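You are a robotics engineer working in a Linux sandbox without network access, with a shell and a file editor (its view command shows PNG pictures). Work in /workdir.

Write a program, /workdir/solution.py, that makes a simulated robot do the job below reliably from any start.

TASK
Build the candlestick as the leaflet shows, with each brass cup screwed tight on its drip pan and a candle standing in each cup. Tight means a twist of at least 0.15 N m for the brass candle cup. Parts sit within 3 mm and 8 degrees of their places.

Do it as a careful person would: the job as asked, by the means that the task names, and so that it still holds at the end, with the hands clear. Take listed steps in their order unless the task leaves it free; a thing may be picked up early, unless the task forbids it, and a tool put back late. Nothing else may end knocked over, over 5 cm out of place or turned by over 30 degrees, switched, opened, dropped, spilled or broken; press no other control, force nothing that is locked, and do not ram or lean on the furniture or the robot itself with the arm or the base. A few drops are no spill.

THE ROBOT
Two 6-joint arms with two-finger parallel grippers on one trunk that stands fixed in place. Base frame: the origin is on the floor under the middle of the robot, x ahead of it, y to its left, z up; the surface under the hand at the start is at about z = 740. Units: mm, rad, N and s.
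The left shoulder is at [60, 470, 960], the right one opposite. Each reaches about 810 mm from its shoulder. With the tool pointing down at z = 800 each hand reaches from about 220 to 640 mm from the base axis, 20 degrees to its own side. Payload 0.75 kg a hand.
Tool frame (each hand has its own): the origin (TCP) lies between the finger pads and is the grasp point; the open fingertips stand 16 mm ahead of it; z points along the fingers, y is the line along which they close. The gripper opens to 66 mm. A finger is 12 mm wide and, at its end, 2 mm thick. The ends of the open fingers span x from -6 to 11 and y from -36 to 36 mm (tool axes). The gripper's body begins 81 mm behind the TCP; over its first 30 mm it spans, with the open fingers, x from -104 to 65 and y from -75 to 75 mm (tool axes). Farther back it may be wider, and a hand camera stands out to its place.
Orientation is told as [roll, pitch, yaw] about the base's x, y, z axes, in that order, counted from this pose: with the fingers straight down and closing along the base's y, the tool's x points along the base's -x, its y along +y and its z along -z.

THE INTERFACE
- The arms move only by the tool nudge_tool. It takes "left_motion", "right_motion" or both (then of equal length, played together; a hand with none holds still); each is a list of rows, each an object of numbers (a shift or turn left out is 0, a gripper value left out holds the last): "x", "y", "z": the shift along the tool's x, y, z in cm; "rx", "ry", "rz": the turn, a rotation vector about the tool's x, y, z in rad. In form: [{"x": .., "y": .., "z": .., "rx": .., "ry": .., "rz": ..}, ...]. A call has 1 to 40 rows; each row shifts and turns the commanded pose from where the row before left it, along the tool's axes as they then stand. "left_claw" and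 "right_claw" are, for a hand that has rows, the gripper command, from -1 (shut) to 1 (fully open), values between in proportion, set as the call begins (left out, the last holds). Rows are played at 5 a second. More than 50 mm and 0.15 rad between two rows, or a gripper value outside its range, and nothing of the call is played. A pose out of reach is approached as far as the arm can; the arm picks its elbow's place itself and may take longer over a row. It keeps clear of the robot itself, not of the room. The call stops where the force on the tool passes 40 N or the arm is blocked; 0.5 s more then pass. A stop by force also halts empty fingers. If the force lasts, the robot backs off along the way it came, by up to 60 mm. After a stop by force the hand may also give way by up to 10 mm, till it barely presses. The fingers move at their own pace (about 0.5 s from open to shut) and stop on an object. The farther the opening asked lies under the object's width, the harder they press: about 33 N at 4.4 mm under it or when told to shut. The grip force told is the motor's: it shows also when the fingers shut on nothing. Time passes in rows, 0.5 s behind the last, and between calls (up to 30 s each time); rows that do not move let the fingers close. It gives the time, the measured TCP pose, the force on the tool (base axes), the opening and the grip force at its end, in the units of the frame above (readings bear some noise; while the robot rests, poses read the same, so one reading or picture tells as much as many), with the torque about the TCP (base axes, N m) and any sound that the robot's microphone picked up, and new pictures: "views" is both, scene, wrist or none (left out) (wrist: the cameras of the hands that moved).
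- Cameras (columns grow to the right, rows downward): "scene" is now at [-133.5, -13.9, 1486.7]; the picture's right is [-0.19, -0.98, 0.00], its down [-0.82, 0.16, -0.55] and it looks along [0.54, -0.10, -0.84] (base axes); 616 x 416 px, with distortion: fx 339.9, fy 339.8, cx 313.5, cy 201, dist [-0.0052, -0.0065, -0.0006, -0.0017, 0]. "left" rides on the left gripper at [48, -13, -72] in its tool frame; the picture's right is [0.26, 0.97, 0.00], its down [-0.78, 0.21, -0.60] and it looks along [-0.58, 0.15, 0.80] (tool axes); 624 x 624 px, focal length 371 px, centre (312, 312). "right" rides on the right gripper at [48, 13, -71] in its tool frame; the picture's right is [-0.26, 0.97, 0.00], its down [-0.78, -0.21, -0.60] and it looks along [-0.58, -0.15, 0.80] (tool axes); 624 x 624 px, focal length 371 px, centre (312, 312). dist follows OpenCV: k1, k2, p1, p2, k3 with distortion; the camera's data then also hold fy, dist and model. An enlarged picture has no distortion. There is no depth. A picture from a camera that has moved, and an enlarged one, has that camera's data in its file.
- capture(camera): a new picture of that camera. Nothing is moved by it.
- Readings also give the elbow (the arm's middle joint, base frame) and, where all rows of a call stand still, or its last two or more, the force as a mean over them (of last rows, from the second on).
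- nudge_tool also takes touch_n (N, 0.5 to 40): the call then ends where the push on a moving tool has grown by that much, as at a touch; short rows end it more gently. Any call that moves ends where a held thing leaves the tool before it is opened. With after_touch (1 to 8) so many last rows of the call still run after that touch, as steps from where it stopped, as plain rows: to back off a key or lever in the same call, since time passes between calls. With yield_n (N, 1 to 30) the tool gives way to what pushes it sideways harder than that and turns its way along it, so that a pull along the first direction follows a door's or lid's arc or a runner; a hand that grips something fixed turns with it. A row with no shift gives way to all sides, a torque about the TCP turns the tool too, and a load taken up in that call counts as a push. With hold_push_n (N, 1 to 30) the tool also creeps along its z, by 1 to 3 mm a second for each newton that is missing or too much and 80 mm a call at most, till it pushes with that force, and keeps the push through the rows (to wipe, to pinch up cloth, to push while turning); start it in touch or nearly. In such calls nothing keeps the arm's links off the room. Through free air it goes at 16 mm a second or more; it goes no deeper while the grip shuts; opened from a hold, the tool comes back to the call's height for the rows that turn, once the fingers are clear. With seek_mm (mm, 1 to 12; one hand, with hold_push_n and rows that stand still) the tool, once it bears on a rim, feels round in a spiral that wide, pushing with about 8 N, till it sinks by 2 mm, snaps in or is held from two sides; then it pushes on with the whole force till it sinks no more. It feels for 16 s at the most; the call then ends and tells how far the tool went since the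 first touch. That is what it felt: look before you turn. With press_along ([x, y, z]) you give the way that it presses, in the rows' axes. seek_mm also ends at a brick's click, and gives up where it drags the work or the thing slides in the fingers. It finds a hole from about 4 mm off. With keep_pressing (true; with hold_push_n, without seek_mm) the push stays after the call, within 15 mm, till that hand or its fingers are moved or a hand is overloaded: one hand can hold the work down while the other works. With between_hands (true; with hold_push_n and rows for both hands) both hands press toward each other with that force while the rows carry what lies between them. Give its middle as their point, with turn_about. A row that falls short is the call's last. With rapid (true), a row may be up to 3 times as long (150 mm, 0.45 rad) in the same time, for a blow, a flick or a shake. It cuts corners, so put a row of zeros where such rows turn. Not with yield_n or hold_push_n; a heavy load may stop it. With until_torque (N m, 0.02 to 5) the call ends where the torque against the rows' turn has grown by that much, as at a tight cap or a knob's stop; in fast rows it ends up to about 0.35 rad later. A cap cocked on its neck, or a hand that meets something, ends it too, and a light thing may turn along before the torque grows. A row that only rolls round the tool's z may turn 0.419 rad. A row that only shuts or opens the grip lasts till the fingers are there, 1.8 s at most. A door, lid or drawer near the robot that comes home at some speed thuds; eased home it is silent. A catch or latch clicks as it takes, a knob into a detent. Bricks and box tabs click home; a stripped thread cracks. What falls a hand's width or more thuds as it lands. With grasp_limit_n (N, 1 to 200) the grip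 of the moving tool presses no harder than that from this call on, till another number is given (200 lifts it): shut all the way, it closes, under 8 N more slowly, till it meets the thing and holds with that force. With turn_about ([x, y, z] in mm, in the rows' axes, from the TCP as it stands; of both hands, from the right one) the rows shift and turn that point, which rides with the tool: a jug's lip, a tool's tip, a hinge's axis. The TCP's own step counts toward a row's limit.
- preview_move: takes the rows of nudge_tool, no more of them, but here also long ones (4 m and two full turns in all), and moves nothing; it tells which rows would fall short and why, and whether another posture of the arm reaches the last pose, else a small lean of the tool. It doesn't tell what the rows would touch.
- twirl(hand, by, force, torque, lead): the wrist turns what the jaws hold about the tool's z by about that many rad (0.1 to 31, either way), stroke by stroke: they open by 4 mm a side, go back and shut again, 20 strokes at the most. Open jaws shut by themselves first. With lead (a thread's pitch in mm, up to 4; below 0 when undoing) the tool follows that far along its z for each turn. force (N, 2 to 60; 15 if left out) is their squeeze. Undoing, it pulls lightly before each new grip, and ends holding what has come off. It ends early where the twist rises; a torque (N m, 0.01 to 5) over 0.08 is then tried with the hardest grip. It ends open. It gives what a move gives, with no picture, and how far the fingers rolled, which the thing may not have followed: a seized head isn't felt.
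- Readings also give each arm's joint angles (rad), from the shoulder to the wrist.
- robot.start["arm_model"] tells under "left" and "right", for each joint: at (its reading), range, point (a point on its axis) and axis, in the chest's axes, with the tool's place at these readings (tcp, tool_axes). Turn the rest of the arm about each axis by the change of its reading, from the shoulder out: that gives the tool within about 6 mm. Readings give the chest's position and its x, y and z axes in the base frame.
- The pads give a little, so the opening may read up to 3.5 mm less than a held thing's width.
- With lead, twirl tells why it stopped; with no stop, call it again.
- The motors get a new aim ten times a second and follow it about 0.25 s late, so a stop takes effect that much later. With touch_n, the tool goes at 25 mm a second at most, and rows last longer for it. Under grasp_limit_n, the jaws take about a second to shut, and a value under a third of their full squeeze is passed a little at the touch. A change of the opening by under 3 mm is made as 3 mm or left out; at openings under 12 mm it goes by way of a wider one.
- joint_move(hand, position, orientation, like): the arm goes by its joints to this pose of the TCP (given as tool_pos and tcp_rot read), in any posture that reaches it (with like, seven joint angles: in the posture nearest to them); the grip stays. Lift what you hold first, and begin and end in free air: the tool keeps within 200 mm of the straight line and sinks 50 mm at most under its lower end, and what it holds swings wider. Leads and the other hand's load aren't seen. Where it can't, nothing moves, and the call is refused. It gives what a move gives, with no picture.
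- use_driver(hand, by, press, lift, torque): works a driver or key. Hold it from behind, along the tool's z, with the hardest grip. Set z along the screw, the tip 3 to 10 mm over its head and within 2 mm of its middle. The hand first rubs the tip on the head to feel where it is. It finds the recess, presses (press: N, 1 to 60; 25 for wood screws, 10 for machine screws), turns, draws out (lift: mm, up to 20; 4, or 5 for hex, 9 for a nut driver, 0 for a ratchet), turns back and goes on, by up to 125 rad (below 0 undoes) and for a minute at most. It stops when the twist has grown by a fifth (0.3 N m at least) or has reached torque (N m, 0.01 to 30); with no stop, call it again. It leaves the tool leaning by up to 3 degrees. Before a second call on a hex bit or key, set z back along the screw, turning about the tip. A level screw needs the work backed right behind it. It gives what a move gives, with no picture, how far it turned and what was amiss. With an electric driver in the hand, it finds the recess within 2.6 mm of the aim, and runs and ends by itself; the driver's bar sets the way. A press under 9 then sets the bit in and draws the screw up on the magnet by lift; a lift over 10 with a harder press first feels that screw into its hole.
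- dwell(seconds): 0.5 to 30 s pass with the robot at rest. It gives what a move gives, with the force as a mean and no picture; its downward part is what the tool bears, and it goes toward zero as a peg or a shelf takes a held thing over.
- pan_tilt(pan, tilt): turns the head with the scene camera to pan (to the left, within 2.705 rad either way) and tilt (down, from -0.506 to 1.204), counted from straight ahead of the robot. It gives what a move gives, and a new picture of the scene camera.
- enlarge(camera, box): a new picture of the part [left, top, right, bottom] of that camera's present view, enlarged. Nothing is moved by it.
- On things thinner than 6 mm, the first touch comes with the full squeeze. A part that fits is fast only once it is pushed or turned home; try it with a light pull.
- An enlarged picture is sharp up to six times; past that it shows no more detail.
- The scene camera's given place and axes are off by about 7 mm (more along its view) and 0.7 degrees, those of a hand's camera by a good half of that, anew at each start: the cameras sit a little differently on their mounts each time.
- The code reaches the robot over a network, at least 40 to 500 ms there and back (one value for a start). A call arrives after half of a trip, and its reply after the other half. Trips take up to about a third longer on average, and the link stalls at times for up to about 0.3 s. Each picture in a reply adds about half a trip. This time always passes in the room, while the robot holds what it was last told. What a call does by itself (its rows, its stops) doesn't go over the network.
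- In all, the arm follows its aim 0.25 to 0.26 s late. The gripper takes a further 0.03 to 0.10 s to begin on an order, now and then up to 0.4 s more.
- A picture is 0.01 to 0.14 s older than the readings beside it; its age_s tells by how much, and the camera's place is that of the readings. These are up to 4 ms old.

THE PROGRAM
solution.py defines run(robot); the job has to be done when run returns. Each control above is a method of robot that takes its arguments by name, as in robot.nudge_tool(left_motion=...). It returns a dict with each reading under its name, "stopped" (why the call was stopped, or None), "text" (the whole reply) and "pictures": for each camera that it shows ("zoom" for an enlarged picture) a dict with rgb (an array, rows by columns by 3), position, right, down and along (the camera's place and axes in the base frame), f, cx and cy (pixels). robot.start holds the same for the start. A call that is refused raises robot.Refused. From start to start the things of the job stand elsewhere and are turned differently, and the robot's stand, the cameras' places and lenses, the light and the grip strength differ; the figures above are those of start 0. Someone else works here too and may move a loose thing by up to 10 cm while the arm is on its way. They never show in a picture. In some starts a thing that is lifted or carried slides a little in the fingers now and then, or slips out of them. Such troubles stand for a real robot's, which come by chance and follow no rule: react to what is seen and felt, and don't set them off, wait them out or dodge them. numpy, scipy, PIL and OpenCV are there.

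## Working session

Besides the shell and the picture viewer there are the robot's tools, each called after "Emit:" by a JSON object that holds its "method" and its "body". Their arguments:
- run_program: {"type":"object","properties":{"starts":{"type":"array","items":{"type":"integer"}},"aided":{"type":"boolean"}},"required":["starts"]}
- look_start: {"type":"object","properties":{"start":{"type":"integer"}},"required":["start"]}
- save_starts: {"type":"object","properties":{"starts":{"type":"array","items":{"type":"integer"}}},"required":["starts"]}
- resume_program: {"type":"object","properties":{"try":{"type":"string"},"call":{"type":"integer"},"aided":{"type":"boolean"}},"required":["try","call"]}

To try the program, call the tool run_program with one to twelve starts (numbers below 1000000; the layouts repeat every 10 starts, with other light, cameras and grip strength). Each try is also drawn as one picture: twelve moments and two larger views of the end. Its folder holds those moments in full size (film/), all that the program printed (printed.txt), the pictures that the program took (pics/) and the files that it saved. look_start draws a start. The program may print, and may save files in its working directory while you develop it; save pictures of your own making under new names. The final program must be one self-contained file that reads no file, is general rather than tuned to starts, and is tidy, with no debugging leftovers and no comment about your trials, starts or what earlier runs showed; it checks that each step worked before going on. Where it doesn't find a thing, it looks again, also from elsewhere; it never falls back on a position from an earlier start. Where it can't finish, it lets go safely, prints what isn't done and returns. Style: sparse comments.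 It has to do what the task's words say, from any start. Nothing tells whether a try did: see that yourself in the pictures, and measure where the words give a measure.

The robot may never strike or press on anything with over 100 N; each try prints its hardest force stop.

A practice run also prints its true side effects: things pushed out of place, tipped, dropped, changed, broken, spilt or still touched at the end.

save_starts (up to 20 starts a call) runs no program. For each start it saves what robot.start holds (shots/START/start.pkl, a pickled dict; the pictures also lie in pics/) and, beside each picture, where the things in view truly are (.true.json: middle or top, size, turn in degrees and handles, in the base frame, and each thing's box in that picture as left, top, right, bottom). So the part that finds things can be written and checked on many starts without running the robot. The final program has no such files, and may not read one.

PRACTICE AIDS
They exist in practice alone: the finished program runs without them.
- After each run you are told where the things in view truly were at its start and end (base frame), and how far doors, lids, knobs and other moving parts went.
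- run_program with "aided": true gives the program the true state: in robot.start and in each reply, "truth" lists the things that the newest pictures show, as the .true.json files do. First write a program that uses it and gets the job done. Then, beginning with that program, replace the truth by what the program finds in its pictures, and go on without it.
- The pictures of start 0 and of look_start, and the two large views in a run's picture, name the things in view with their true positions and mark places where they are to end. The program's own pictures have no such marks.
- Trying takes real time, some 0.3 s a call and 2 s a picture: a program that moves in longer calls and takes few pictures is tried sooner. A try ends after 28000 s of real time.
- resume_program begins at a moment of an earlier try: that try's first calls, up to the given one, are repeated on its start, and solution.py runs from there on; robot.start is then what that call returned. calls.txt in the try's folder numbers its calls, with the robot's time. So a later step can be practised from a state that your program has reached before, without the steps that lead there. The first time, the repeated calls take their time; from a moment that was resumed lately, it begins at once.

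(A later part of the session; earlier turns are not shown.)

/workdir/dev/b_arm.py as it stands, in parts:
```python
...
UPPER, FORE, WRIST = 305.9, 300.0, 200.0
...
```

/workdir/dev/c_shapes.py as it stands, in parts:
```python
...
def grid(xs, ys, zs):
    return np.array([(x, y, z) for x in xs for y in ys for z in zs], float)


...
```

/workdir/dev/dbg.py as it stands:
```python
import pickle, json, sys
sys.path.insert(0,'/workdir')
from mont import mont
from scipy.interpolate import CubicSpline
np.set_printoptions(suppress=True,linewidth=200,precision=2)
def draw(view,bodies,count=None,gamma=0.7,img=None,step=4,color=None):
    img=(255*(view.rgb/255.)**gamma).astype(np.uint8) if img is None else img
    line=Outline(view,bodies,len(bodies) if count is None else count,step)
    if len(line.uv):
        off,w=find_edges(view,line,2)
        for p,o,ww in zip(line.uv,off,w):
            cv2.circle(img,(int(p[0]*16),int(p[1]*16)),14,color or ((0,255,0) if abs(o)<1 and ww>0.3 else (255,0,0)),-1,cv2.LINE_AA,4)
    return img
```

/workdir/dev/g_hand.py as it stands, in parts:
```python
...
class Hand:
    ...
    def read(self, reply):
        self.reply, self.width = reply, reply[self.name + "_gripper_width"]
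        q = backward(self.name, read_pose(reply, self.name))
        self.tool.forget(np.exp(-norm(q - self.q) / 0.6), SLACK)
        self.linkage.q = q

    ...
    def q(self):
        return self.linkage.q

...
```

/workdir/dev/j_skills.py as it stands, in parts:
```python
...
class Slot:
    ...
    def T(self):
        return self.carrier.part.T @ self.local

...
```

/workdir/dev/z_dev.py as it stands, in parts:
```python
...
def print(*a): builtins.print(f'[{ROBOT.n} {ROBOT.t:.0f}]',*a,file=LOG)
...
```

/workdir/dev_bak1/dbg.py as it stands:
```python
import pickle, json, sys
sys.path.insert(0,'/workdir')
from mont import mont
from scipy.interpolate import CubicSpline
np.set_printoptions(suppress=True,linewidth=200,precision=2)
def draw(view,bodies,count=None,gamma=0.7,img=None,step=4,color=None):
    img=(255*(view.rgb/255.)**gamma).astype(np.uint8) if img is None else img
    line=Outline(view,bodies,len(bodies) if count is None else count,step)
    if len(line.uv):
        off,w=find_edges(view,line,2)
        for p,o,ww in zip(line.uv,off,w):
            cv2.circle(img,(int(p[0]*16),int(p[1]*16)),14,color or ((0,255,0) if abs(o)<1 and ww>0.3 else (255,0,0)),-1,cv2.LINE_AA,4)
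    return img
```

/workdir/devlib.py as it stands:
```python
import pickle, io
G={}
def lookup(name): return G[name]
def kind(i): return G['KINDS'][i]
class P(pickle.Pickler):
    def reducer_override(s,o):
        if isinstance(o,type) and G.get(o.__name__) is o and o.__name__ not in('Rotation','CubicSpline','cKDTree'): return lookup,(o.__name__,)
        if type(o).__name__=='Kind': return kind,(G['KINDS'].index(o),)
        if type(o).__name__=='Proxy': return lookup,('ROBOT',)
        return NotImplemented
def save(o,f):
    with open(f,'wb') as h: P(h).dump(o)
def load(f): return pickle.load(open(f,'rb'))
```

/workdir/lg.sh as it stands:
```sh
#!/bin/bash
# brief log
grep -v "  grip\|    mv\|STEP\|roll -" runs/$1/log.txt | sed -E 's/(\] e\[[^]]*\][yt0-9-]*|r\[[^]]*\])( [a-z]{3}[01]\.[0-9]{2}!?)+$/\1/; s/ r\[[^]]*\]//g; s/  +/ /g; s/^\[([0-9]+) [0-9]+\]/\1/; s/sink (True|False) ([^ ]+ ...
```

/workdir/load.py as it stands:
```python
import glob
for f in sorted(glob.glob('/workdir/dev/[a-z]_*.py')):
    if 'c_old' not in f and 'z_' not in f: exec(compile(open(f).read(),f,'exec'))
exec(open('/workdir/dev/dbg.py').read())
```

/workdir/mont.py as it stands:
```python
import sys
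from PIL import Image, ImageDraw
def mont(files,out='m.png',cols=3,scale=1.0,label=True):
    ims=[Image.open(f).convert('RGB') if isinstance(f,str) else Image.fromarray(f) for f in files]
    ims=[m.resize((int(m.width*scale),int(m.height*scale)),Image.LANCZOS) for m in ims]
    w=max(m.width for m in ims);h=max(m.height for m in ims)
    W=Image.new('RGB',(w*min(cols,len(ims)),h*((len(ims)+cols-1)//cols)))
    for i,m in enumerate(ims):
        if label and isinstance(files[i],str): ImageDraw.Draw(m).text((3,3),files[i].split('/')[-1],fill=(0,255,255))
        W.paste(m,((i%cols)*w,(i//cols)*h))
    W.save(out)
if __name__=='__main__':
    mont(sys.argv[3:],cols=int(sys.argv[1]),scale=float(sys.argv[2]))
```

Emit:
{"method": "run_program", "body": {"starts": [9,6,3,8], "aided": true}}

```text
start 9: the program ran to its end; ended at 492 s after 224 calls; force stops 11, the hardest at 40 N; side effects: light long arm is still touched; picture: runs/021_start9/film.png
truly, at the start (base frame, mm): candlestick foot middle [481.0, -106.0, 819.0], turned -93.0 degrees; iron ball middle [606.0, -159.0, 760.0], turned 160.0 degrees; long candle arm middle [269.0, -146.0, 769.0], turned -90.0 degrees; brass spacer middle [469.0, -278.0, 757.0], turned 170.0 degrees; short candle arm middle [690.0, 244.0, 767.0], turned -106.0 degrees; drip pan middle [413.0, 43.0, 745.0], turned 8.0 degrees; beeswax candle middle [631.0, 25.0, 779.0], turned -37.0 degrees; drip pan middle [308.0, 240.0, 745.0], turned 17.0 degrees; beeswax candle middle [283.0, -451.0, 779.0], turned -32.0 degrees; drip pan middle [536.0, 11.0, 745.0], turned -94.0 degrees; beeswax candle middle [672.0, -472.0, 779.0], turned -22.0 degrees; drip pan middle [471.0, 190.0, 745.0], turned 69.0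 degrees; beeswax candle middle [655.0, -343.0, 779.0], turned 175.0 degrees; drip pan middle [570.0, 164.0, 745.0], turned 13.0 degrees; beeswax candle middle [516.0, -359.0, 779.0], turned 78.0 degrees; brass candle cup middle [348.0, -104.0, 753.0], turned -71.0 degrees
truly, at the end (base frame, mm): candlestick foot middle [353.0, -25.0, 819.0], turned -118.0 degrees; iron ball middle [353.0, -25.0, 782.0], turned 151.0 degrees; long candle arm middle [243.0, -79.0, 808.0], turned -91.0 degrees; brass spacer middle [469.0, -278.0, 757.0], turned 170.0 degrees; short candle arm middle [690.0, 244.0, 767.0], turned -106.0 degrees; drip pan middle [328.0, 123.0, 745.0], turned 127.0 degrees; beeswax candle middle [631.0, 25.0, 779.0], turned -37.0 degrees; drip pan middle [308.0, 240.0, 745.0], turned 17.0 degrees; beeswax candle middle [283.0, -451.0, 779.0], turned -32.0 degrees; drip pan middle [536.0, 11.0, 745.0], turned -94.0 degrees; beeswax candle middle [672.0, -472.0, 779.0], turned -22.0 degrees; drip pan middle [471.0, 190.0, 745.0], turned 69.0 degrees; beeswax candle middle [655.0, -343.0, 779.0], turned 175.0 degrees; drip pan middle [570.0, 164.0, 745.0], turned 13.0 degrees; beeswax candle middle [516.0, -359.0, 779.0], turned 78.0 degrees; brass candle cup middle [379.0, -419.0, 757.0], turned -167.0 degrees
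calls 224 cpu 32 undone 18

start 6: the program ran to its end; ended at 1942 s after 1090 calls; force stops 0; side effects: none; picture: runs/021_start6/film.png
truly, at the start (base frame, mm): candlestick foot middle [513.0, 58.0, 819.0], turned -8.0 degrees; iron ball middle [389.0, -83.0, 760.0], turned -83.0 degrees; long candle arm middle [344.0, 152.0, 769.0], turned -89.0 degrees; brass spacer middle [284.0, -216.0, 757.0], turned -99.0 degrees; short candle arm middle [569.0, 194.0, 767.0], turned -161.0 degrees; drip pan middle [556.0, 456.0, 745.0], turned -173.0 degrees; beeswax candle middle [421.0, 253.0, 779.0], turned -108.0 degrees; drip pan middle [557.0, 329.0, 745.0], turned 64.0 degrees; beeswax candle middle [517.0, -75.0, 779.0], turned -142.0 degrees; drip pan middle [292.0, 337.0, 745.0], turned -94.0 degrees; beeswax candle middle [653.0, -142.0, 779.0], turned -84.0 degrees; drip pan middle [650.0, 330.0, 745.0], turned -106.0 degrees; beeswax candle middle [713.0, -192.0, 779.0], turned 12.0 degrees; drip pan middle [459.0, 333.0, 745.0], turned -131.0 degrees; beeswax candle middle [293.0, -166.0, 779.0], turned -11.0 degrees; brass candle cup middle [398.0, 101.0, 753.0], turned 169.0 degrees
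truly, at the end (base frame, mm): candlestick foot middle [332.0, 14.0, 819.0], turned -91.0 degrees; iron ball middle [332.0, 14.0, 782.0], turned 1.0 degrees; long candle arm middle [332.0, 14.0, 800.0], turned -7.0 degrees; brass spacer middle [332.0, 15.0, 835.0], turned 179.0 degrees; short candle arm middle [332.0, 15.0, 856.0], turned 89.0 degrees; drip pan middle [215.0, 28.0, 821.0], turned -36.0 degrees; beeswax candle middle [421.0, 253.0, 779.0], turned -108.0 degrees; drip pan middle [449.0, 1.0, 821.0], turned -151.0 degrees; beeswax candle middle [517.0, -75.0, 779.0], turned -142.0 degrees; drip pan middle [330.0, -67.0, 869.0], turned -4.0 degrees; beeswax candle middle [653.0, -142.0, 779.0], turned -84.0 degrees; drip pan middle [334.0, 96.0, 870.0], turned -131.0 degrees; beeswax candle middle [713.0, -192.0, 779.0], turned 12.0 degrees; drip pan middle [333.0, 15.0, 889.0], turned -74.0 degrees; beeswax candle middle [293.0, -166.0, 779.0], turned -11.0 degrees; brass candle cup middle [448.0, 189.0, 757.0], turned 150.0 degrees
calls 1090 cpu 106 undone 7

start 3: the program ran to its end; ended at 522 s after 230 calls; force stops 10, the hardest at 40 N; side effects: light knop is still touched; picture: runs/021_start3/film.png
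truly, at the start (base frame, mm): candlestick foot middle [556.0, -15.0, 819.0], turned -78.0 degrees; iron ball middle [733.0, -261.0, 760.0], turned -75.0 degrees; long candle arm middle [374.0, -46.0, 769.0], turned -120.0 degrees; brass spacer middle [706.0, -192.0, 757.0], turned -45.0 degrees; short candle arm middle [671.0, 298.0, 767.0], turned -63.0 degrees; drip pan middle [439.0, 322.0, 745.0], turned 0.0 degrees; beeswax candle middle [515.0, -213.0, 779.0], turned 179.0 degrees; drip pan middle [563.0, 179.0, 745.0], turned -101.0 degrees; beeswax candle middle [395.0, -310.0, 779.0], turned -133.0 degrees; drip pan middle [366.0, 149.0, 745.0], turned 158.0 degrees; beeswax candle middle [696.0, -86.0, 779.0], turned -50.0 degrees; drip pan middle [471.0, 135.0, 745.0], turned -168.0 degrees; beeswax candle middle [480.0, -372.0, 779.0], turned -12.0 degrees; drip pan middle [552.0, 310.0, 745.0], turned -112.0 degrees; beeswax candle middle [567.0, -325.0, 779.0], turned -45.0 degrees; brass candle cup middle [454.0, -264.0, 753.0], turned -176.0 degrees
truly, at the end (base frame, mm): candlestick foot middle [364.0, -53.0, 819.0], turned -111.0 degrees; iron ball middle [683.0, -279.0, 762.0], turned -75.0 degrees; long candle arm middle [366.0, 324.0, 769.0], turned 112.0 degrees; brass spacer middle [706.0, -192.0, 757.0], turned -45.0 degrees; short candle arm middle [671.0, 298.0, 767.0], turned -63.0 degrees; drip pan middle [439.0, 322.0, 745.0], turned 0.0 degrees; beeswax candle middle [515.0, -213.0, 779.0], turned 179.0 degrees; drip pan middle [563.0, 179.0, 745.0], turned -101.0 degrees; beeswax candle middle [395.0, -310.0, 779.0], turned -133.0 degrees; drip pan middle [366.0, 149.0, 745.0], turned 158.0 degrees; beeswax candle middle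 [696.0, -86.0, 779.0], turned -50.0 degrees; drip pan middle [471.0, 135.0, 745.0], turned -168.0 degrees; beeswax candle middle [480.0, -372.0, 779.0], turned -12.0 degrees; drip pan middle [552.0, 310.0, 745.0], turned -112.0 degrees; beeswax candle middle [567.0, -325.0, 779.0], turned -45.0 degrees; brass candle cup middle [327.0, -358.0, 757.0], turned -159.0 degrees
calls 230 cpu 33 undone 19

start 8: the program ran to its end; ended at 2060 s after 1384 calls; force stops 1, the hardest at 40 N; side effects: none; picture: runs/021_start8/film.png
truly, at the start (base frame, mm): candlestick foot middle [487.0, -88.0, 819.0], turned -91.0 degrees; iron ball middle [664.0, -411.0, 760.0], turned 66.0 degrees; long candle arm middle [297.0, -78.0, 769.0], turned -88.0 degrees; brass spacer middle [317.0, -453.0, 757.0], turned 73.0 degrees; short candle arm middle [600.0, 87.0, 767.0], turned 68.0 degrees; drip pan middle [406.0, 156.0, 745.0], turned 59.0 degrees; beeswax candle middle [294.0, -341.0, 779.0], turned -58.0 degrees; drip pan middle [305.0, 163.0, 745.0], turned 26.0 degrees; beeswax candle middle [617.0, -88.0, 779.0], turned 167.0 degrees; drip pan middle [413.0, 242.0, 745.0], turned -92.0 degrees; beeswax candle middle [404.0, -249.0, 779.0], turned -34.0 degrees; drip pan middle [410.0, 29.0, 745.0], turned -18.0 degrees; beeswax candle middle [440.0, -205.0, 779.0], turned -86.0 degrees; drip pan middle [489.0, 173.0, 745.0], turned 76.0 degrees; beeswax candle middle [443.0, -321.0, 779.0], turned -99.0 degrees; brass candle cup middle [363.0, -136.0, 753.0], turned 75.0 degrees
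truly, at the end (base frame, mm): candlestick foot middle [340.0, -27.0, 819.0], turned -120.0 degrees; iron ball middle [664.0, -411.0, 760.0], turned 66.0 degrees; long candle arm middle [379.0, 87.0, 769.0], turned 0.0 degrees; brass spacer middle [317.0, -453.0, 757.0], turned 73.0 degrees; short candle arm middle [600.0, 87.0, 767.0], turned 68.0 degrees; drip pan middle [406.0, 156.0, 745.0], turned 59.0 degrees; beeswax candle middle [294.0, -341.0, 779.0], turned -58.0 degrees; drip pan middle [305.0, 163.0, 745.0], turned 26.0 degrees; beeswax candle middle [617.0, -88.0, 779.0], turned 167.0 degrees; drip pan middle [413.0, 242.0, 745.0], turned -92.0 degrees; beeswax candle middle [404.0, -249.0, 779.0], turned -34.0 degrees; drip pan middle [562.0, 323.0, 751.0], turned 121.0 degrees; beeswax candle middle [440.0, -205.0, 779.0], turned -86.0 degrees; drip pan middle [489.0, 173.0, 745.0], turned 76.0 degrees; beeswax candle middle [443.0, -321.0, 779.0], turned -99.0 degrees; brass candle cup middle [578.0, 284.0, 757.0], turned 15.0 degrees
calls 1384 cpu 137 undone 20
```

```bash
cd /workdir; for s in 9 3; do echo == $s; grep -n "Trying\|Stopping\|Error\|While\|SITE" runs/021_start$s/log.txt | cut -c1-150 | head -8; done; ./lg.sh 021_start9 200 | awk '/FIT ball/{f=1} f' | head -40
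```

```text
== 9
26:[16 57] SITE [360. -25.] 152
127:[198 454] Trying again: the left hand was stopped: stopped in row 4 (left hand): the arm was blocked; the commanded pose is now the measured one.
135:[201 458] Trying again: the left hand was stopped: stopped in row 3 (left hand): the force on the tool passed its limit at 40 N (the readings are 
143:[204 462] Trying again: the left hand was stopped: stopped in row 2 (left hand): the force on the tool passed its limit at 40 N (the readings are 
149:[206 465] Trying again: the left hand was stopped: stopped in row 3 (left hand): the force on the tool passed its limit at 40 N (the readings are 
155:[208 468] Trying again: the left hand was stopped: stopped in row 4 (left hand): the force on the tool passed its limit at 40 N (the readings are 
161:[210 471] Trying again: the left hand was stopped: stopped in row 3 (left hand): the force on the tool passed its limit at 40 N (the readings are 
167:[212 474] Trying again: the left hand was stopped: stopped in row 4 (left hand): the force on the tool passed its limit at 40 N (the readings are 
== 3
24:[16 58] SITE [360. -50.] -19
133:[186 445] Trying again: the right hand was stopped: stopped in row 3 (right hand): the force on the tool passed its limit at 40 N (the readings ar
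139:[188 448] Trying again: the right hand was stopped: stopped in row 5 (right hand): the force on the tool passed its limit at 40 N (the readings ar
145:[190 451] Trying again: the right hand was stopped: stopped in row 5 (right hand): the force on the tool passed its limit at 40 N (the readings ar
151:[192 455] Trying again: the right hand was stopped: stopped in row 5 (right hand): the force on the tool passed its limit at 40 N (the readings ar
157:[194 458] Trying again: the right hand was stopped: stopped in row 5 (right hand): the force on the tool passed its limit at 40 N (the readings ar
191:[215 497] Trying again: the right hand was stopped: stopped in row 4 (right hand): the force on the tool passed its limit at 40 N (the readings ar
199:[218 501] Trying again: the right hand was stopped: stopped in row 3 (right hand): the force on the tool passed its limit at 40 N (the readings ar
155 FIT ball [351.2 -18.4 762. ]
156 look r bal0.93/80 d[-0.3 -0.1 -0.4] e[-2.2 5.6 0.1]y-1t1 foo0.82/42 d[-0.5 -0.2 -0. ] e[-2.1 6.6 -0.3]y1
158 look r bal0.94/83 d[-0. -0. 0.] e[-2.3 6.2 0.5]y-0 foo0.91/58 d[ 0. -0.2 -0.2] e[-2. 6.4 -0.3]y0
164 sink True -0.4,1.0,11.1 .. -0.6,-0.6,-0.5 -0.2,-0.2,-2.0 Fz -0.9
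173 sink True -0.1,-0.3,27.0 .. -0.2,0.7,2.6 -0.4,-0.1,-0.0 Fz 1.0
173 height 108.4 lateral [0.3 0.3]
181 sink True -0.3,-0.2,78.4 .. -0.0,-0.4,1.7 -0.2,-0.5,-0.1 Fz 2.0
181 height 29.9 lateral [-0. 0.5]
183 look r bal0.00!/0 d[0.3 0.3 0. ] e[-1.8 6.5 0. ]y1
184 seated (array([0., 0., 0.]), array([ -0., 0., -90.]))
184 PICK left long arm rest 0 [ 268. -140.7 768.6] open 42.8 tilt 20 q [-1.2 -0.3 0.5 -0.1 1.1 0.4]
186 look l lon0.95/135 d[-1.1 1.2 -0.8] e[-0.9 5.3 -0.4]y1
195 sink True -0.0,0.9,9.3 .. -1.3,-1.2,-0.6 -0.6,0.7,-4.4 Fz 0.8
197 FIT long arm [351.3 -18.6 802. ]
198 TEXT nudge_tool stops so far: 1 | stopped in row 4 (left hand): the arm was blocked; the commanded pose is now the measured one
198 Trying again: the left hand was stopped: stopped in row 4 (left hand): the arm was blocked; the commanded pose is now the measured one.
198 RECOVER left long arm
199 TEXT nudge_tool stops so far: 1
200 TEXT nudge_tool stops so far: 1
200 DOWN [ 268.1 -140.7 769.7] rest 0
201 TEXT nudge_tool stops so far: 2, the hardest at 40 N | stopped in row 3 (left hand): the force on the tool passed its limit at 40 N (the readings are from after the stop); the commanded pose is no
201 Trying again: the left hand was stopped: stopped in row 3 (left hand): the force on the tool passed its limit at 40 N (the readings are from after the stop); the commanded pose is now the measured
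201 RECOVER left long arm
202 TEXT nudge_tool stops so far: 2, the hardest at 40 N
203 TEXT nudge_tool stops so far: 2, the hardest at 40 N
203 DOWN [ 268.1 -140.7 769.7] rest 0
204 TEXT nudge_tool stops so far: 3, the hardest at 40 N | stopped in row 2 (left hand): the force on the tool passed its limit at 40 N (the readings are from after the stop); the commanded pose is no
204 Trying again: the left hand was stopped: stopped in row 2 (left hand): the force on the tool passed its limit at 40 N (the readings are from after the stop); the commanded pose is now the measured
204 RECOVER left long arm
205 TEXT nudge_tool stops so far: 3, the hardest at 40 N
206 TEXT nudge_tool stops so far: 4, the hardest at 40 N | stopped in row 3 (left hand): the force on the tool passed its limit at 40 N (the readings are from after the stop); the commanded pose is no
206 Trying again: the left hand was stopped: stopped in row 3 (left hand): the force on the tool passed its limit at 40 N (the readings are from after the stop); the commanded pose is now the measured
206 RECOVER left long arm
207 TEXT nudge_tool stops so far: 4, the hardest at 40 N
208 TEXT nudge_tool stops so far: 5, the hardest at 40 N | stopped in row 4 (left hand): the force on the tool passed its limit at 40 N (the readings are from after the stop); the commanded pose is no
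208 Trying again: the left hand was stopped: stopped in row 4 (left hand): the force on the tool passed its limit at 40 N (the readings are from after the stop); the commanded pose is now the measured
208 RECOVER left long arm
209 TEXT nudge_tool stops so far: 5, the hardest at 40 N
210 TEXT nudge_tool stops so far: 6, the hardest at 40 N | stopped in row 3 (left hand): the force on the tool passed its limit at 40 N (the readings are from after the stop); the commanded pose is no
210 Trying again: the left hand was stopped: stopped in row 3 (left hand): the force on the tool passed its limit at 40 N (the readings are from after the stop); the commanded pose is now the measured
```

```bash
cd /workdir; for s in 6 8; do echo == $s; grep "Trying\|Stopping\|Error\|While\|SITE\|PICK\|INSP" runs/021_start$s/log.txt | sed 's/ q \[.*//' | cut -c1-110 | head -62; done
```

```text
== 6
[16 52] SITE [315.  25.] 54
[16 52] PICK left long arm rest 0 [342.3 158.9 768.5] open 42.8 tilt 0
[38 111] PICK left cup rest 1 [286.7  41.5 753.3] open 43.5 tilt 40
[55 145] PICK left cup rest 1 [396.1 109.2 753.3] open 43.5 tilt 40
[75 182] PICK right cup rest 1 [ 430.1 -192.8  753.3] open 43.5 tilt 40
[93 222] PICK right cup rest 1 [ 468.9 -133.9  753.4] open 43.5 tilt 0
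[107 247] PICK right cup rest 1 [ 450.9 -141.2  753.3] open 43.5 tilt 34
[124 282] PICK right cup rest 1 [ 490.6 -230.6  753.3] open 43.5 tilt 40
[139 313] PICK left foot rest 0 [512.   66.  818.7] open 35.6 tilt 20
[151 339] PICK right ball rest 0 [389.3 -76.5 759.9] open 58 tilt 10
[231 454] Trying again: the ball would not go on.
[241 472] PICK right ball rest 0 [389.1 -75.2 760. ] open 58 tilt 10
[293 545] PICK left long arm rest 0 [326.1 219.  768.4] open 42.8 tilt 10
[326 600] PICK right spacer rest 0 [ 285.7 -210.   757. ] open 42 tilt 10
[359 653] PICK left short arm rest 0 [565.9 203.5 767.5] open 42.8 tilt 0
[396 708] PICK left pan rest 0 [550.7 463.9 745.4] open 66 tilt 0
[422 752] PICK left pan rest 0 [552.9 338.1 745.4] open 66 tilt 0
[451 801] PICK left pan rest 0 [287.3 342.1 745.3] open 66 tilt 10
[476 843] PICK left pan rest 0 [454.3 340.3 745.3] open 66 tilt 0
[499 880] PICK left pan rest 0 [645.6 340.1 745.4] open 66 tilt 10
[522 927] PICK left cup rest 0 [507.2 252.5 757.2] open 43.5 tilt 0
[582 1039] Trying again: the cup came off its stud.
[582 1039] INSPECT cup [376.3 125.4 818.8]
[585 1051] Trying again: the cup is not on the candlestick.
[593 1061] PICK left cup rest 0 [431.5 203.1 757.2] open 43.5 tilt 0
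[613 1104] Trying again: the candlestick is not where it was.
[641 1163] PICK left cup rest 0 [431.1 202.2 757.2] open 43.5 tilt 0
[661 1201] Trying again: the candlestick is not where it was.
[678 1220] PICK left cup rest 0 [433.7 201.  757.2] open 43.5 tilt 0
[686 1239] Trying again: the candlestick is not where it was.
[703 1262] PICK left cup rest 0 [437.5 199.1 757.2] open 43.5 tilt 0
[714 1284] Trying again: the candlestick is not where it was.
[741 1343] PICK left cup rest 0 [437.2 197.8 757.2] open 43.5 tilt 0
[761 1382] Trying again: the candlestick is not where it was.
[777 1401] PICK left cup rest 0 [440.7 195.2 757.2] open 43.5 tilt 0
[833 1514] Trying again: the cup would not go on its stud.
[842 1528] PICK left cup rest 0 [436.5 197.9 757.2] open 43.5 tilt 0
[849 1548] Trying again: a move is beyond the left hand's reach.
[858 1566] PICK right cup rest 0 [ 488.4 -211.8  757.3] open 43.5 tilt 0
[910 1667] PICK left cup rest 0 [438.6 195.8 757.2] open 43.5 tilt 0
[919 1685] Trying again: the left hand was stopped: stopped in row 4 (left hand): the held thing left the tool
[920 1686] Trying again: the cup slipped out of the fingers.
[927 1690] PICK right cup rest 0 [ 396.7 -213.1  757.2] open 43.5 tilt 0
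[978 1793] PICK right cup rest 0 [ 451.3 -102.5  757.3] open 43.5 tilt 0
[1031 1900] PICK left cup rest 1 [448.9 198.5 753.3] open 43.5 tilt 40
[1033 1910] Trying again: the cup is not where it was.
[1040 1914] PICK left cup rest 1 [448.9 198.5 753.3] open 43.5 tilt 40
[1041 1922] Trying again: the cup is not where it was.
[1048 1928] Trying again: no way is found to go on.
[1054 1928] Trying again: no way is found to go on.
[1060 1928] Trying again: no way is found to go on.
[1066 1928] Trying again: no way is found to go on.
[1072 1928] Trying again: no way is found to go on.
[1078 1928] Trying again: no way is found to go on.
[1084 1928] Trying again: no way is found to go on.
[1090 1928] Trying again: no way is found to go on.
[1090 1928] Stopping: no way is found to go on
== 8
[16 53] SITE [345. -25.] -31
[16 53] PICK left long arm rest 0 [299.  -77.2 768.5] open 42.8 tilt 10
[38 112] PICK left pan rest 0 [412.   30.3 745.4] open 66 tilt 0
[52 139] Trying again: the pan did not stay where it was put.
[59 142] PICK right cup rest 1 [ 327.9 -282.9  753.3] open 43.5 tilt 0
[76 170] PICK right cup rest 1 [ 365.2 -135.   753.3] open 43.5 tilt 0
[94 198] PICK left cup rest 1 [ 305.9 -123.6  753.3] open 43.5 tilt 46
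[96 207] Trying again: the cup is not where it was.
[103 212] PICK left cup rest 1 [ 305.7 -123.5  753.3] open 43.5 tilt 40
[120 248] PICK right cup rest 1 [ 419.2 -429.3  753.3] open 43.5 tilt 46
[137 281] PICK right cup rest 1 [ 503.8 -244.3  753.3] open 43.5 tilt 0
[154 310] PICK right cup rest 1 [ 329.1 -120.5  753.3] open 43.5 tilt 46
[169 341] PICK right cup rest 1 [ 620.6 -144.4  753.3] open 46.4 tilt 30
[192 377] PICK right cup rest 1 [ 328.2 -120.5  753.3] open 43.5 tilt 46
[207 410] PICK right cup rest 1 [ 627.  -245.1  753.3] open 35.5 tilt 12
[224 441] PICK right cup rest 1 [ 308.8 -123.4  753.3] open 43.5 tilt 46
[238 471] PICK right foot rest 0 [489.  -86.  818.9] open 35.6 tilt 36
[249 493] PICK right foot rest 0 [342.4 -24.8 818.7] open 35.6 tilt 36
[259 514] PICK right foot rest 0 [342.8 -24.8 818.7] open 35.6 tilt 36
[269 527] PICK right foot rest 0 [343.6 -25.4 818.7] open 35.6 tilt 36
[280 541] PICK right foot rest 0 [343.9 -25.4 818.7] open 35.6 tilt 36
[289 553] PICK right foot rest 0 [343.8 -25.3 818.7] open 35.6 tilt 36
[299 567] PICK right foot rest 0 [343.6 -25.5 818.7] open 35.6 tilt 36
[308 579] PICK right foot rest 0 [343.7 -25.4 818.7] open 35.6 tilt 36
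[317 591] PICK right foot rest 0 [343.6 -25.5 818.7] open 35.6 tilt 36
[328 606] PICK right foot rest 0 [343.9 -25.4 818.7] open 35.6 tilt 36
[338 619] PICK right foot rest 0 [343.8 -25.1 818.7] open 35.6 tilt 36
[347 631] PICK right foot rest 0 [343.7 -25.3 818.7] open 35.6 tilt 36
[360 648] PICK right foot rest 0 [343.9 -25.2 818.8] open 35.6 tilt 36
[369 660] PICK right foot rest 0 [344.  -25.3 818.7] open 35.6 tilt 36
[379 674] PICK right foot rest 0 [344.1 -25.1 818.7] open 35.6 tilt 36
[389 687] PICK right foot rest 0 [344.  -24.9 818.7] open 35.6 tilt 36
[398 699] PICK right foot rest 0 [344.1 -25.1 818.7] open 35.6 tilt 36
[407 712] PICK right foot rest 0 [344.1 -25.3 818.7] open 35.6 tilt 36
[416 724] PICK right foot rest 0 [343.9 -25.1 818.7] open 35.6 tilt 36
[425 736] PICK right foot rest 0 [343.8 -25.1 818.7] open 35.6 tilt 36
[435 750] PICK right foot rest 0 [344.  -25.2 818.7] open 35.6 tilt 36
[445 762] PICK right foot rest 0 [344.2 -25.1 818.7] open 35.6 tilt 36
[454 774] PICK right foot rest 0 [343.8 -25.3 818.7] open 35.6 tilt 36
[462 786] PICK right foot rest 0 [343.8 -25.2 818.7] open 35.6 tilt 36
[471 798] PICK right foot rest 0 [343.9 -25.3 818.7] open 35.6 tilt 36
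[484 815] PICK right foot rest 0 [343.7 -25.6 818.7] open 35.6 tilt 36
[492 826] PICK right foot rest 0 [343.8 -25.8 818.7] open 35.6 tilt 36
[503 840] PICK right foot rest 0 [343.3 -25.8 818.7] open 35.6 tilt 36
[515 856] PICK right foot rest 0 [343.3 -26.  818.7] open 35.6 tilt 36
[523 867] PICK right foot rest 0 [343.4 -26.2 818.7] open 35.6 tilt 36
[531 878] PICK right foot rest 0 [343.1 -26.4 818.7] open 35.6 tilt 36
[542 893] PICK right foot rest 0 [343.1 -26.3 818.7] open 35.6 tilt 36
[550 904] PICK right foot rest 0 [343.1 -26.5 818.7] open 35.6 tilt 36
[561 919] PICK right foot rest 0 [343.2 -26.3 818.7] open 35.6 tilt 36
[569 930] PICK right foot rest 0 [343.4 -26.3 818.7] open 35.6 tilt 36
[577 942] PICK right foot rest 0 [343.3 -26.3 818.7] open 35.6 tilt 36
[586 954] PICK right foot rest 0 [343.2 -26.  818.7] open 35.6 tilt 36
[596 967] PICK right foot rest 0 [343.3 -25.7 818.7] open 35.6 tilt 36
[606 981] PICK right foot rest 0 [343.5 -25.7 818.7] open 35.6 tilt 36
[616 994] PICK right foot rest 0 [343.4 -25.5 818.7] open 35.6 tilt 36
[625 1007] PICK right foot rest 0 [343.4 -25.7 818.7] open 35.6 tilt 36
[635 1020] PICK right foot rest 0 [343.3 -25.7 818.7] open 35.6 tilt 36
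[644 1033] PICK right foot rest 0 [343.1 -25.5 818.7] open 35.6 tilt 36
[653 1045] PICK right foot rest 0 [343.  -26.3 818.7] open 35.6 tilt 36
[661 1056] PICK right foot rest 0 [343.2 -26.2 818.7] open 35.6 tilt 36
[670 1068] PICK right foot rest 0 [342.8 -26.3 818.7] open 35.6 tilt 36
```

```bash
cd /workdir; ls runs/021_start9 | tr '\n' ' ' | cut -c1-600; echo; ls runs/021_start9/film; sed -n '193,204p' runs/021_start9/calls.txt | cut -c1-330; echo; ./lg.sh 021_start3 200 | awk '/PICK right ball/{f=1} f' | head -14;  sed -n '182,190p' runs/021_start3/calls.txt | cut -c1-330; python3 mont.py 2 0.9 runs/021_start9/o186.jpg runs/021_start9/film/$(ls runs/021_start9/film | tail -1) runs/021_start3/$(ls runs/021_start3 | grep '^o1[78]' | tail -1) runs/021_start3/film/$(ls runs/021_start3/film | tail -1)
```

```text
c114.pkl c132.pkl c146.pkl c16.pkl c184.pkl c198.pkl c201.pkl c204.pkl c206.pkl c208.pkl c210.pkl c212.pkl c214.pkl c216.pkl c32.pkl c52.pkl c68.pkl c84.pkl c99.pkl calls.txt film film.png k10.pkl k100.pkl k107.pkl k11.pkl k114.pkl k115.pkl k12.pkl k125.pkl k132.pkl k133.pkl k14.pkl k146.pkl k147.pkl k15.pkl k156.pkl k158.pkl k16.pkl k18.pkl k183.pkl k186.pkl k26.pkl k32.pkl k34.pkl k44.pkl k52.pkl k53.pkl k60.pkl k68.pkl k69.pkl k77.pkl k84.pkl k85.pkl k92.pkl k99.pkl log.txt moves.txt o10.jpg o100.jpg o107.jpg o11.jpg o114.jpg o115.jpg o12.jpg o125.jpg o132.jpg o133.jpg o14.jpg o146.jpg o147

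00_0s.png
01_27s.png
02_75s.png
03_98s.png
04_119s.png
05_160s.png
06_195s.png
07_250s.png
08_301s.png
09_358s.png
10_441s.png
11_492s.png
193 445.4 s nudge_tool
194 446.8 s nudge_tool
195 448.3 s nudge_tool
196 450.3 s nudge_tool
197 451.9 s nudge_tool
198 453.5 s nudge_tool
199 455.0 s nudge_tool
200 456.7 s nudge_tool
201 458.0 s nudge_tool
202 459.5 s nudge_tool
203 461.1 s nudge_tool
204 462.2 s nudge_tool

175 PICK right ball rest 0 [ 729.7 -260.4 760. ] open 58 tilt 44 q [ 0.4 -0.3 0.8 -0.6 0.4 -2.3]
176 look r bal0.92/113 d[ 1.6 -0.5 0. ] e[-1.8 0.2 -0. ]y0
183 sink True -0.5,2.0,10.9 .. 0.1,1.0,-1.1 0.5,-0.7,-1.5 Fz 3.8
185 FIT ball [360.9 -51.9 762. ]
186 TEXT nudge_tool stops so far: 1, the hardest at 40 N | stopped in row 3 (right hand): the force on the tool passed its limit at 40 N (the readings are from after the stop); the commanded pose is n
186 Trying again: the right hand was stopped: stopped in row 3 (right hand): the force on the tool passed its limit at 40 N (the readings are from after the stop); the commanded pose is now the measur
186 RECOVER right ball
187 TEXT nudge_tool stops so far: 1, the hardest at 40 N
188 TEXT nudge_tool stops so far: 2, the hardest at 40 N | stopped in row 5 (right hand): the force on the tool passed its limit at 40 N (the readings are from after the stop); the commanded pose is n
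188 Trying again: the right hand was stopped: stopped in row 5 (right hand): the force on the tool passed its limit at 40 N (the readings are from after the stop); the commanded pose is now the measur
188 RECOVER right ball
189 TEXT nudge_tool stops so far: 2, the hardest at 40 N
190 TEXT nudge_tool stops so far: 3, the hardest at 40 N | stopped in row 5 (right hand): the force on the tool passed its limit at 40 N (the readings are from after the stop); the commanded pose is n
190 Trying again: the right hand was stopped: stopped in row 5 (right hand): the force on the tool passed its limit at 40 N (the readings are from after the stop); the commanded pose is now the measur
182 438.6 s nudge_tool
183 440.1 s nudge_tool
184 441.8 s nudge_tool
185 443.4 s nudge_tool
186 444.9 s nudge_tool
187 446.3 s nudge_tool
188 448.1 s nudge_tool
189 449.6 s nudge_tool
190 451.3 s nudge_tool
```

View /workdir/m.png

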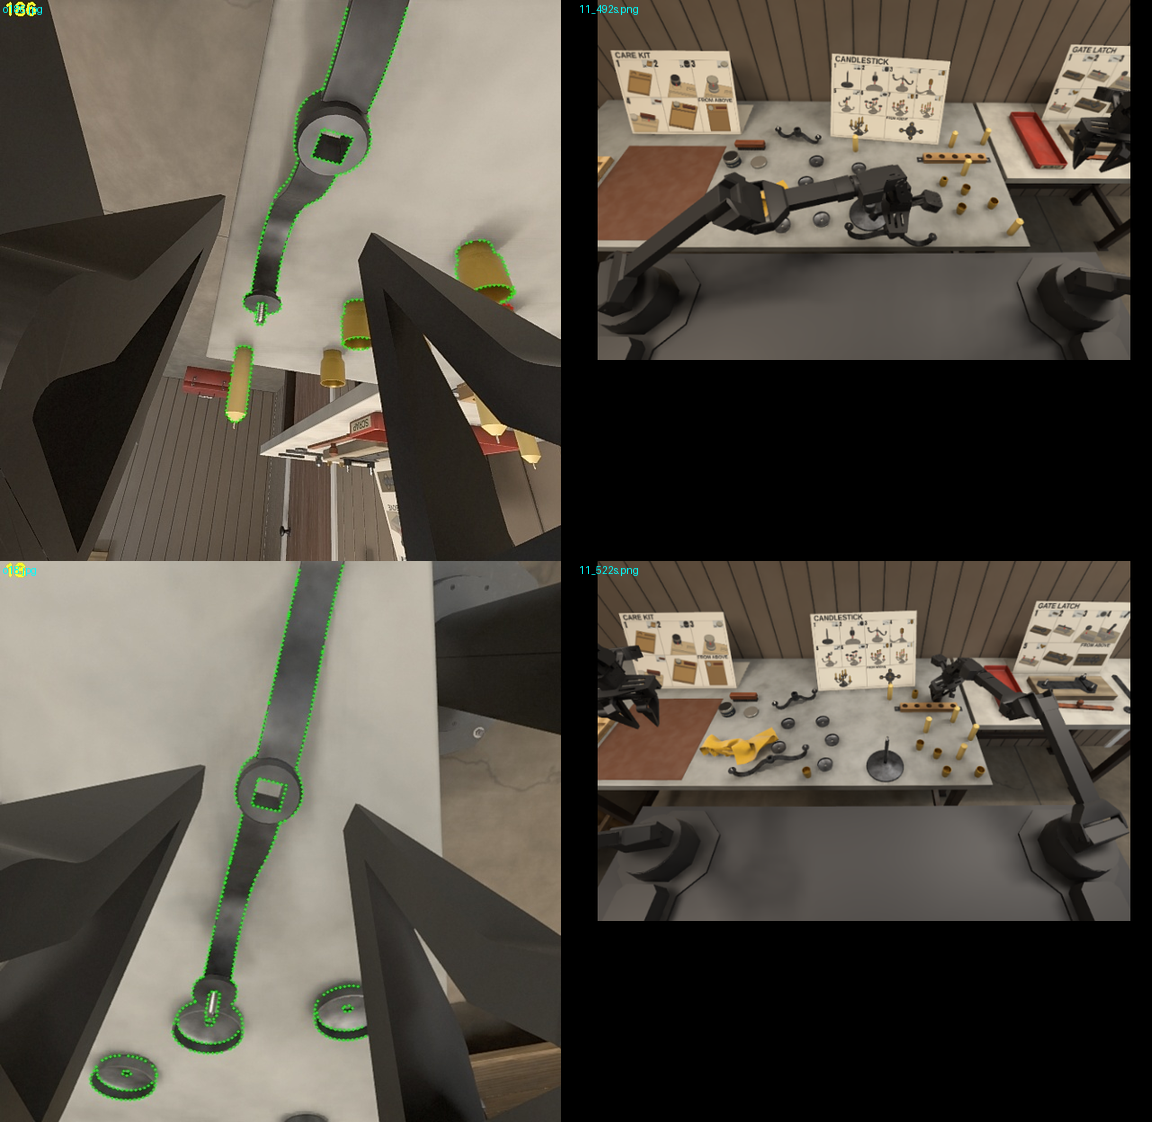

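```bash
cd /workdir; cat > ck.py <<'E'
exec(open('/workdir/load.py').read())
import devlib
devlib.G=globals(); ROBOT=None
np.set_printoptions(suppress=True,linewidth=200,precision=2)
def ck(run,n,c='c'): return devlib.load(f'/workdir/runs/{run}/{c}{n}.pkl')
E
python3 - <<'E'
exec(open('/workdir/ck.py').read())
for run,ns,hi in (('021_start9',(198,201,204),0),('021_start3',(186,188,190),1)):
    rows=np.loadtxt(f'runs/{run}/moves.txt')[-4:]
    for r in rows: print('mv',r[:3],'q0',r[15:21],'q',r[21:27],'u-q',(r[27:33]-r[21:27])*1000,'miss',(r[33:39]-r[21:27])*1000)
    for n in ns:
        j=ck(run,n); h=j.hands[hi]; print(n,h.T[:3,3],h.q,'trim',h.trim*1000,h.reply[h.name+'_ft_force'],h.held.middle)
E
```

```text
mv [ 0.  -1.   0.5] q0 [-1.21 -0.31  0.45 -0.12  1.11  0.41] q [-1.21 -0.27  0.47 -0.11  1.07  0.39] u-q [ 0.13 18.68  0.05 -9.45 -4.21  3.64] miss [ 1.82  1.21  0.02 -8.7  -4.61 11.69]
mv [0.  2.  0.5] q0 [-1.21 -0.25  0.46 -0.13  1.06  0.41] q [-1.21 -0.25  0.43 -0.12  1.13  0.4 ] u-q [  1.52 -71.63  -4.36  -8.67  -8.59  -0.23] miss [  0.16 -35.69  10.59   0.78  -9.38  -3.87]
mv [0.  2.  0.5] q0 [-1.21 -0.25  0.37 -0.12  1.24  0.38] q [-1.21 -0.25  0.33 -0.12  1.29  0.38] u-q [  0.5  -88.27   6.06  -0.1    0.01  -0.24] miss [ -0.08 -21.97  10.42   8.57   8.61   0.  ]
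mv [0.  2.  0.5] q0 [-1.21 -0.26  0.37 -0.12  1.24  0.38] q [-1.21 -0.26  0.34 -0.12  1.28  0.38] u-q [  -0.47 -103.62    2.44    1.33    4.72   -0.91] miss [ -0.57 -15.34  -3.63   1.42   4.71  -0.67]
198 [ 263.11 -125.5   810.67] [-1.21 -0.26  0.37 -0.12  1.25  0.39] trim [  2.43 -12.82   9.14 -11.17  -9.59   2.77] [3.4, -4.8, -0.4] [ 262.59 -127.9   795.54]
201 [ 263.15 -128.2   811.67] [-1.21 -0.25  0.37 -0.12  1.24  0.38] trim [  2.43 -34.79  19.56  -2.59  -0.99   2.76] [-5.9, 16.1, -2.2] [ 262.63 -130.78  796.56]
204 [ 262.05 -125.23  815.06] [-1.21 -0.26  0.35 -0.12  1.27  0.38] trim [  2.43 -50.13  15.94  -1.17   3.72   2.1 ] [-5.8, 14.9, -2.2] [ 261.43 -127.55  799.92]
mv [ 1.  -1.   0.5] q0 [ 0.4  -0.21  0.57 -0.5   0.6  -2.44] q [ 0.4  -0.32  0.6  -0.49  0.65 -2.46] u-q [ -2.61 -20.71 -18.81  11.59  20.11 -16.45] miss [ -0.44  21.39 -17.54  26.    16.44 -23.85]
mv [ 1. -1.  1.] q0 [ 0.4  -0.32  0.6  -0.49  0.65 -2.46] q [ 0.28 -0.25  0.46  0.18  0.77 -0.36] u-q [ -3.12  30.79 -30.76  -1.65  20.78   7.43] miss [  2.73  -2.29 -11.95 -13.23   5.67  23.87]
mv [ 1.  -1.   0.5] q0 [ 0.28 -0.25  0.46  0.18  0.77 -0.36] q [ 0.28 -0.19  0.44  0.18  0.72 -0.36] u-q [ -0.69  26.74 -30.12  -1.28  14.65   8.53] miss [-2.17 -4.05 15.64  0.37 -6.13 -4.9 ]
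mv [1.  1.  0.5] q0 [ 0.28 -0.17  0.43  0.17  0.75 -0.37] q [ 0.28 -0.18  0.42  0.16  0.83 -0.34] u-q [ -0.35 -83.35 -12.68  -2.28   3.17   2.49] miss [ -0.56 -55.31  17.44   4.01 -16.47  -6.04]
186 [ 713.25 -266.97  769.33] [ 0.4  -0.29  0.74 -0.62  0.53 -2.31] trim [ -3.55 -19.81   3.63 -23.85  -0.72  12.45] [3.3, 2.4, -0.6] [ 719.   -267.19  763.11]
188 [ 708.36 -270.55  767.17] [ 0.4  -0.3   0.76 -0.62  0.56 -2.33] trim [ -3.55 -19.81   3.63 -23.85  -0.72  12.45] [-7.4, -3.0, -0.9] [ 713.96 -270.91  760.83]
190 [ 702.26 -273.43  767.32] [ 0.41 -0.32  0.77 -0.6   0.59 -2.37] trim [ -3.55 -19.81   3.63 -23.85  -0.72  12.45] [-4.9, -3.4, -1.5] [ 707.68 -273.91  760.83]
```

```bash
cd /workdir; python3 - <<'E'
exec(open('/workdir/ck.py').read())
import matplotlib; matplotlib.use('Agg'); import matplotlib.pyplot as plt
fig,ax=plt.subplots(3,4,figsize=(16,10))
for k,run in enumerate(('021_start9','021_start3','021_start6','021_start8')):
    R=np.loadtxt(f'runs/{run}/moves.txt'); q0,q,u=R[:,15:21],R[:,21:27],R[:,27:33]
    reach=UPPER*np.cos(q[:,1])+FORE*np.cos(q[:,1]+q[:,2])
    for row,j in enumerate((1,2,4)):
        for i in range(len(R)):
            ax[row,k].plot(reach[i],1000*(u[i,j]-q[i,j]),'^' if R[i,9+j]==0 else 'v',color={-1:'gray',1:'r',2:'b',4:'c',0:'k'}.get(int(R[i,1]),'g'),mfc='none' if R[i,0] else None,ms=5)
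        ax[row,k].grid(); ax[row,k].set_title(f'{run} j{j}')
plt.tight_layout(); plt.savefig('m.png',dpi=80)
E
```

```text
Traceback (most recent call last):
  File "<stdin>", line 2, in <module>
ModuleNotFoundError: No module named 'matplotlib'
```

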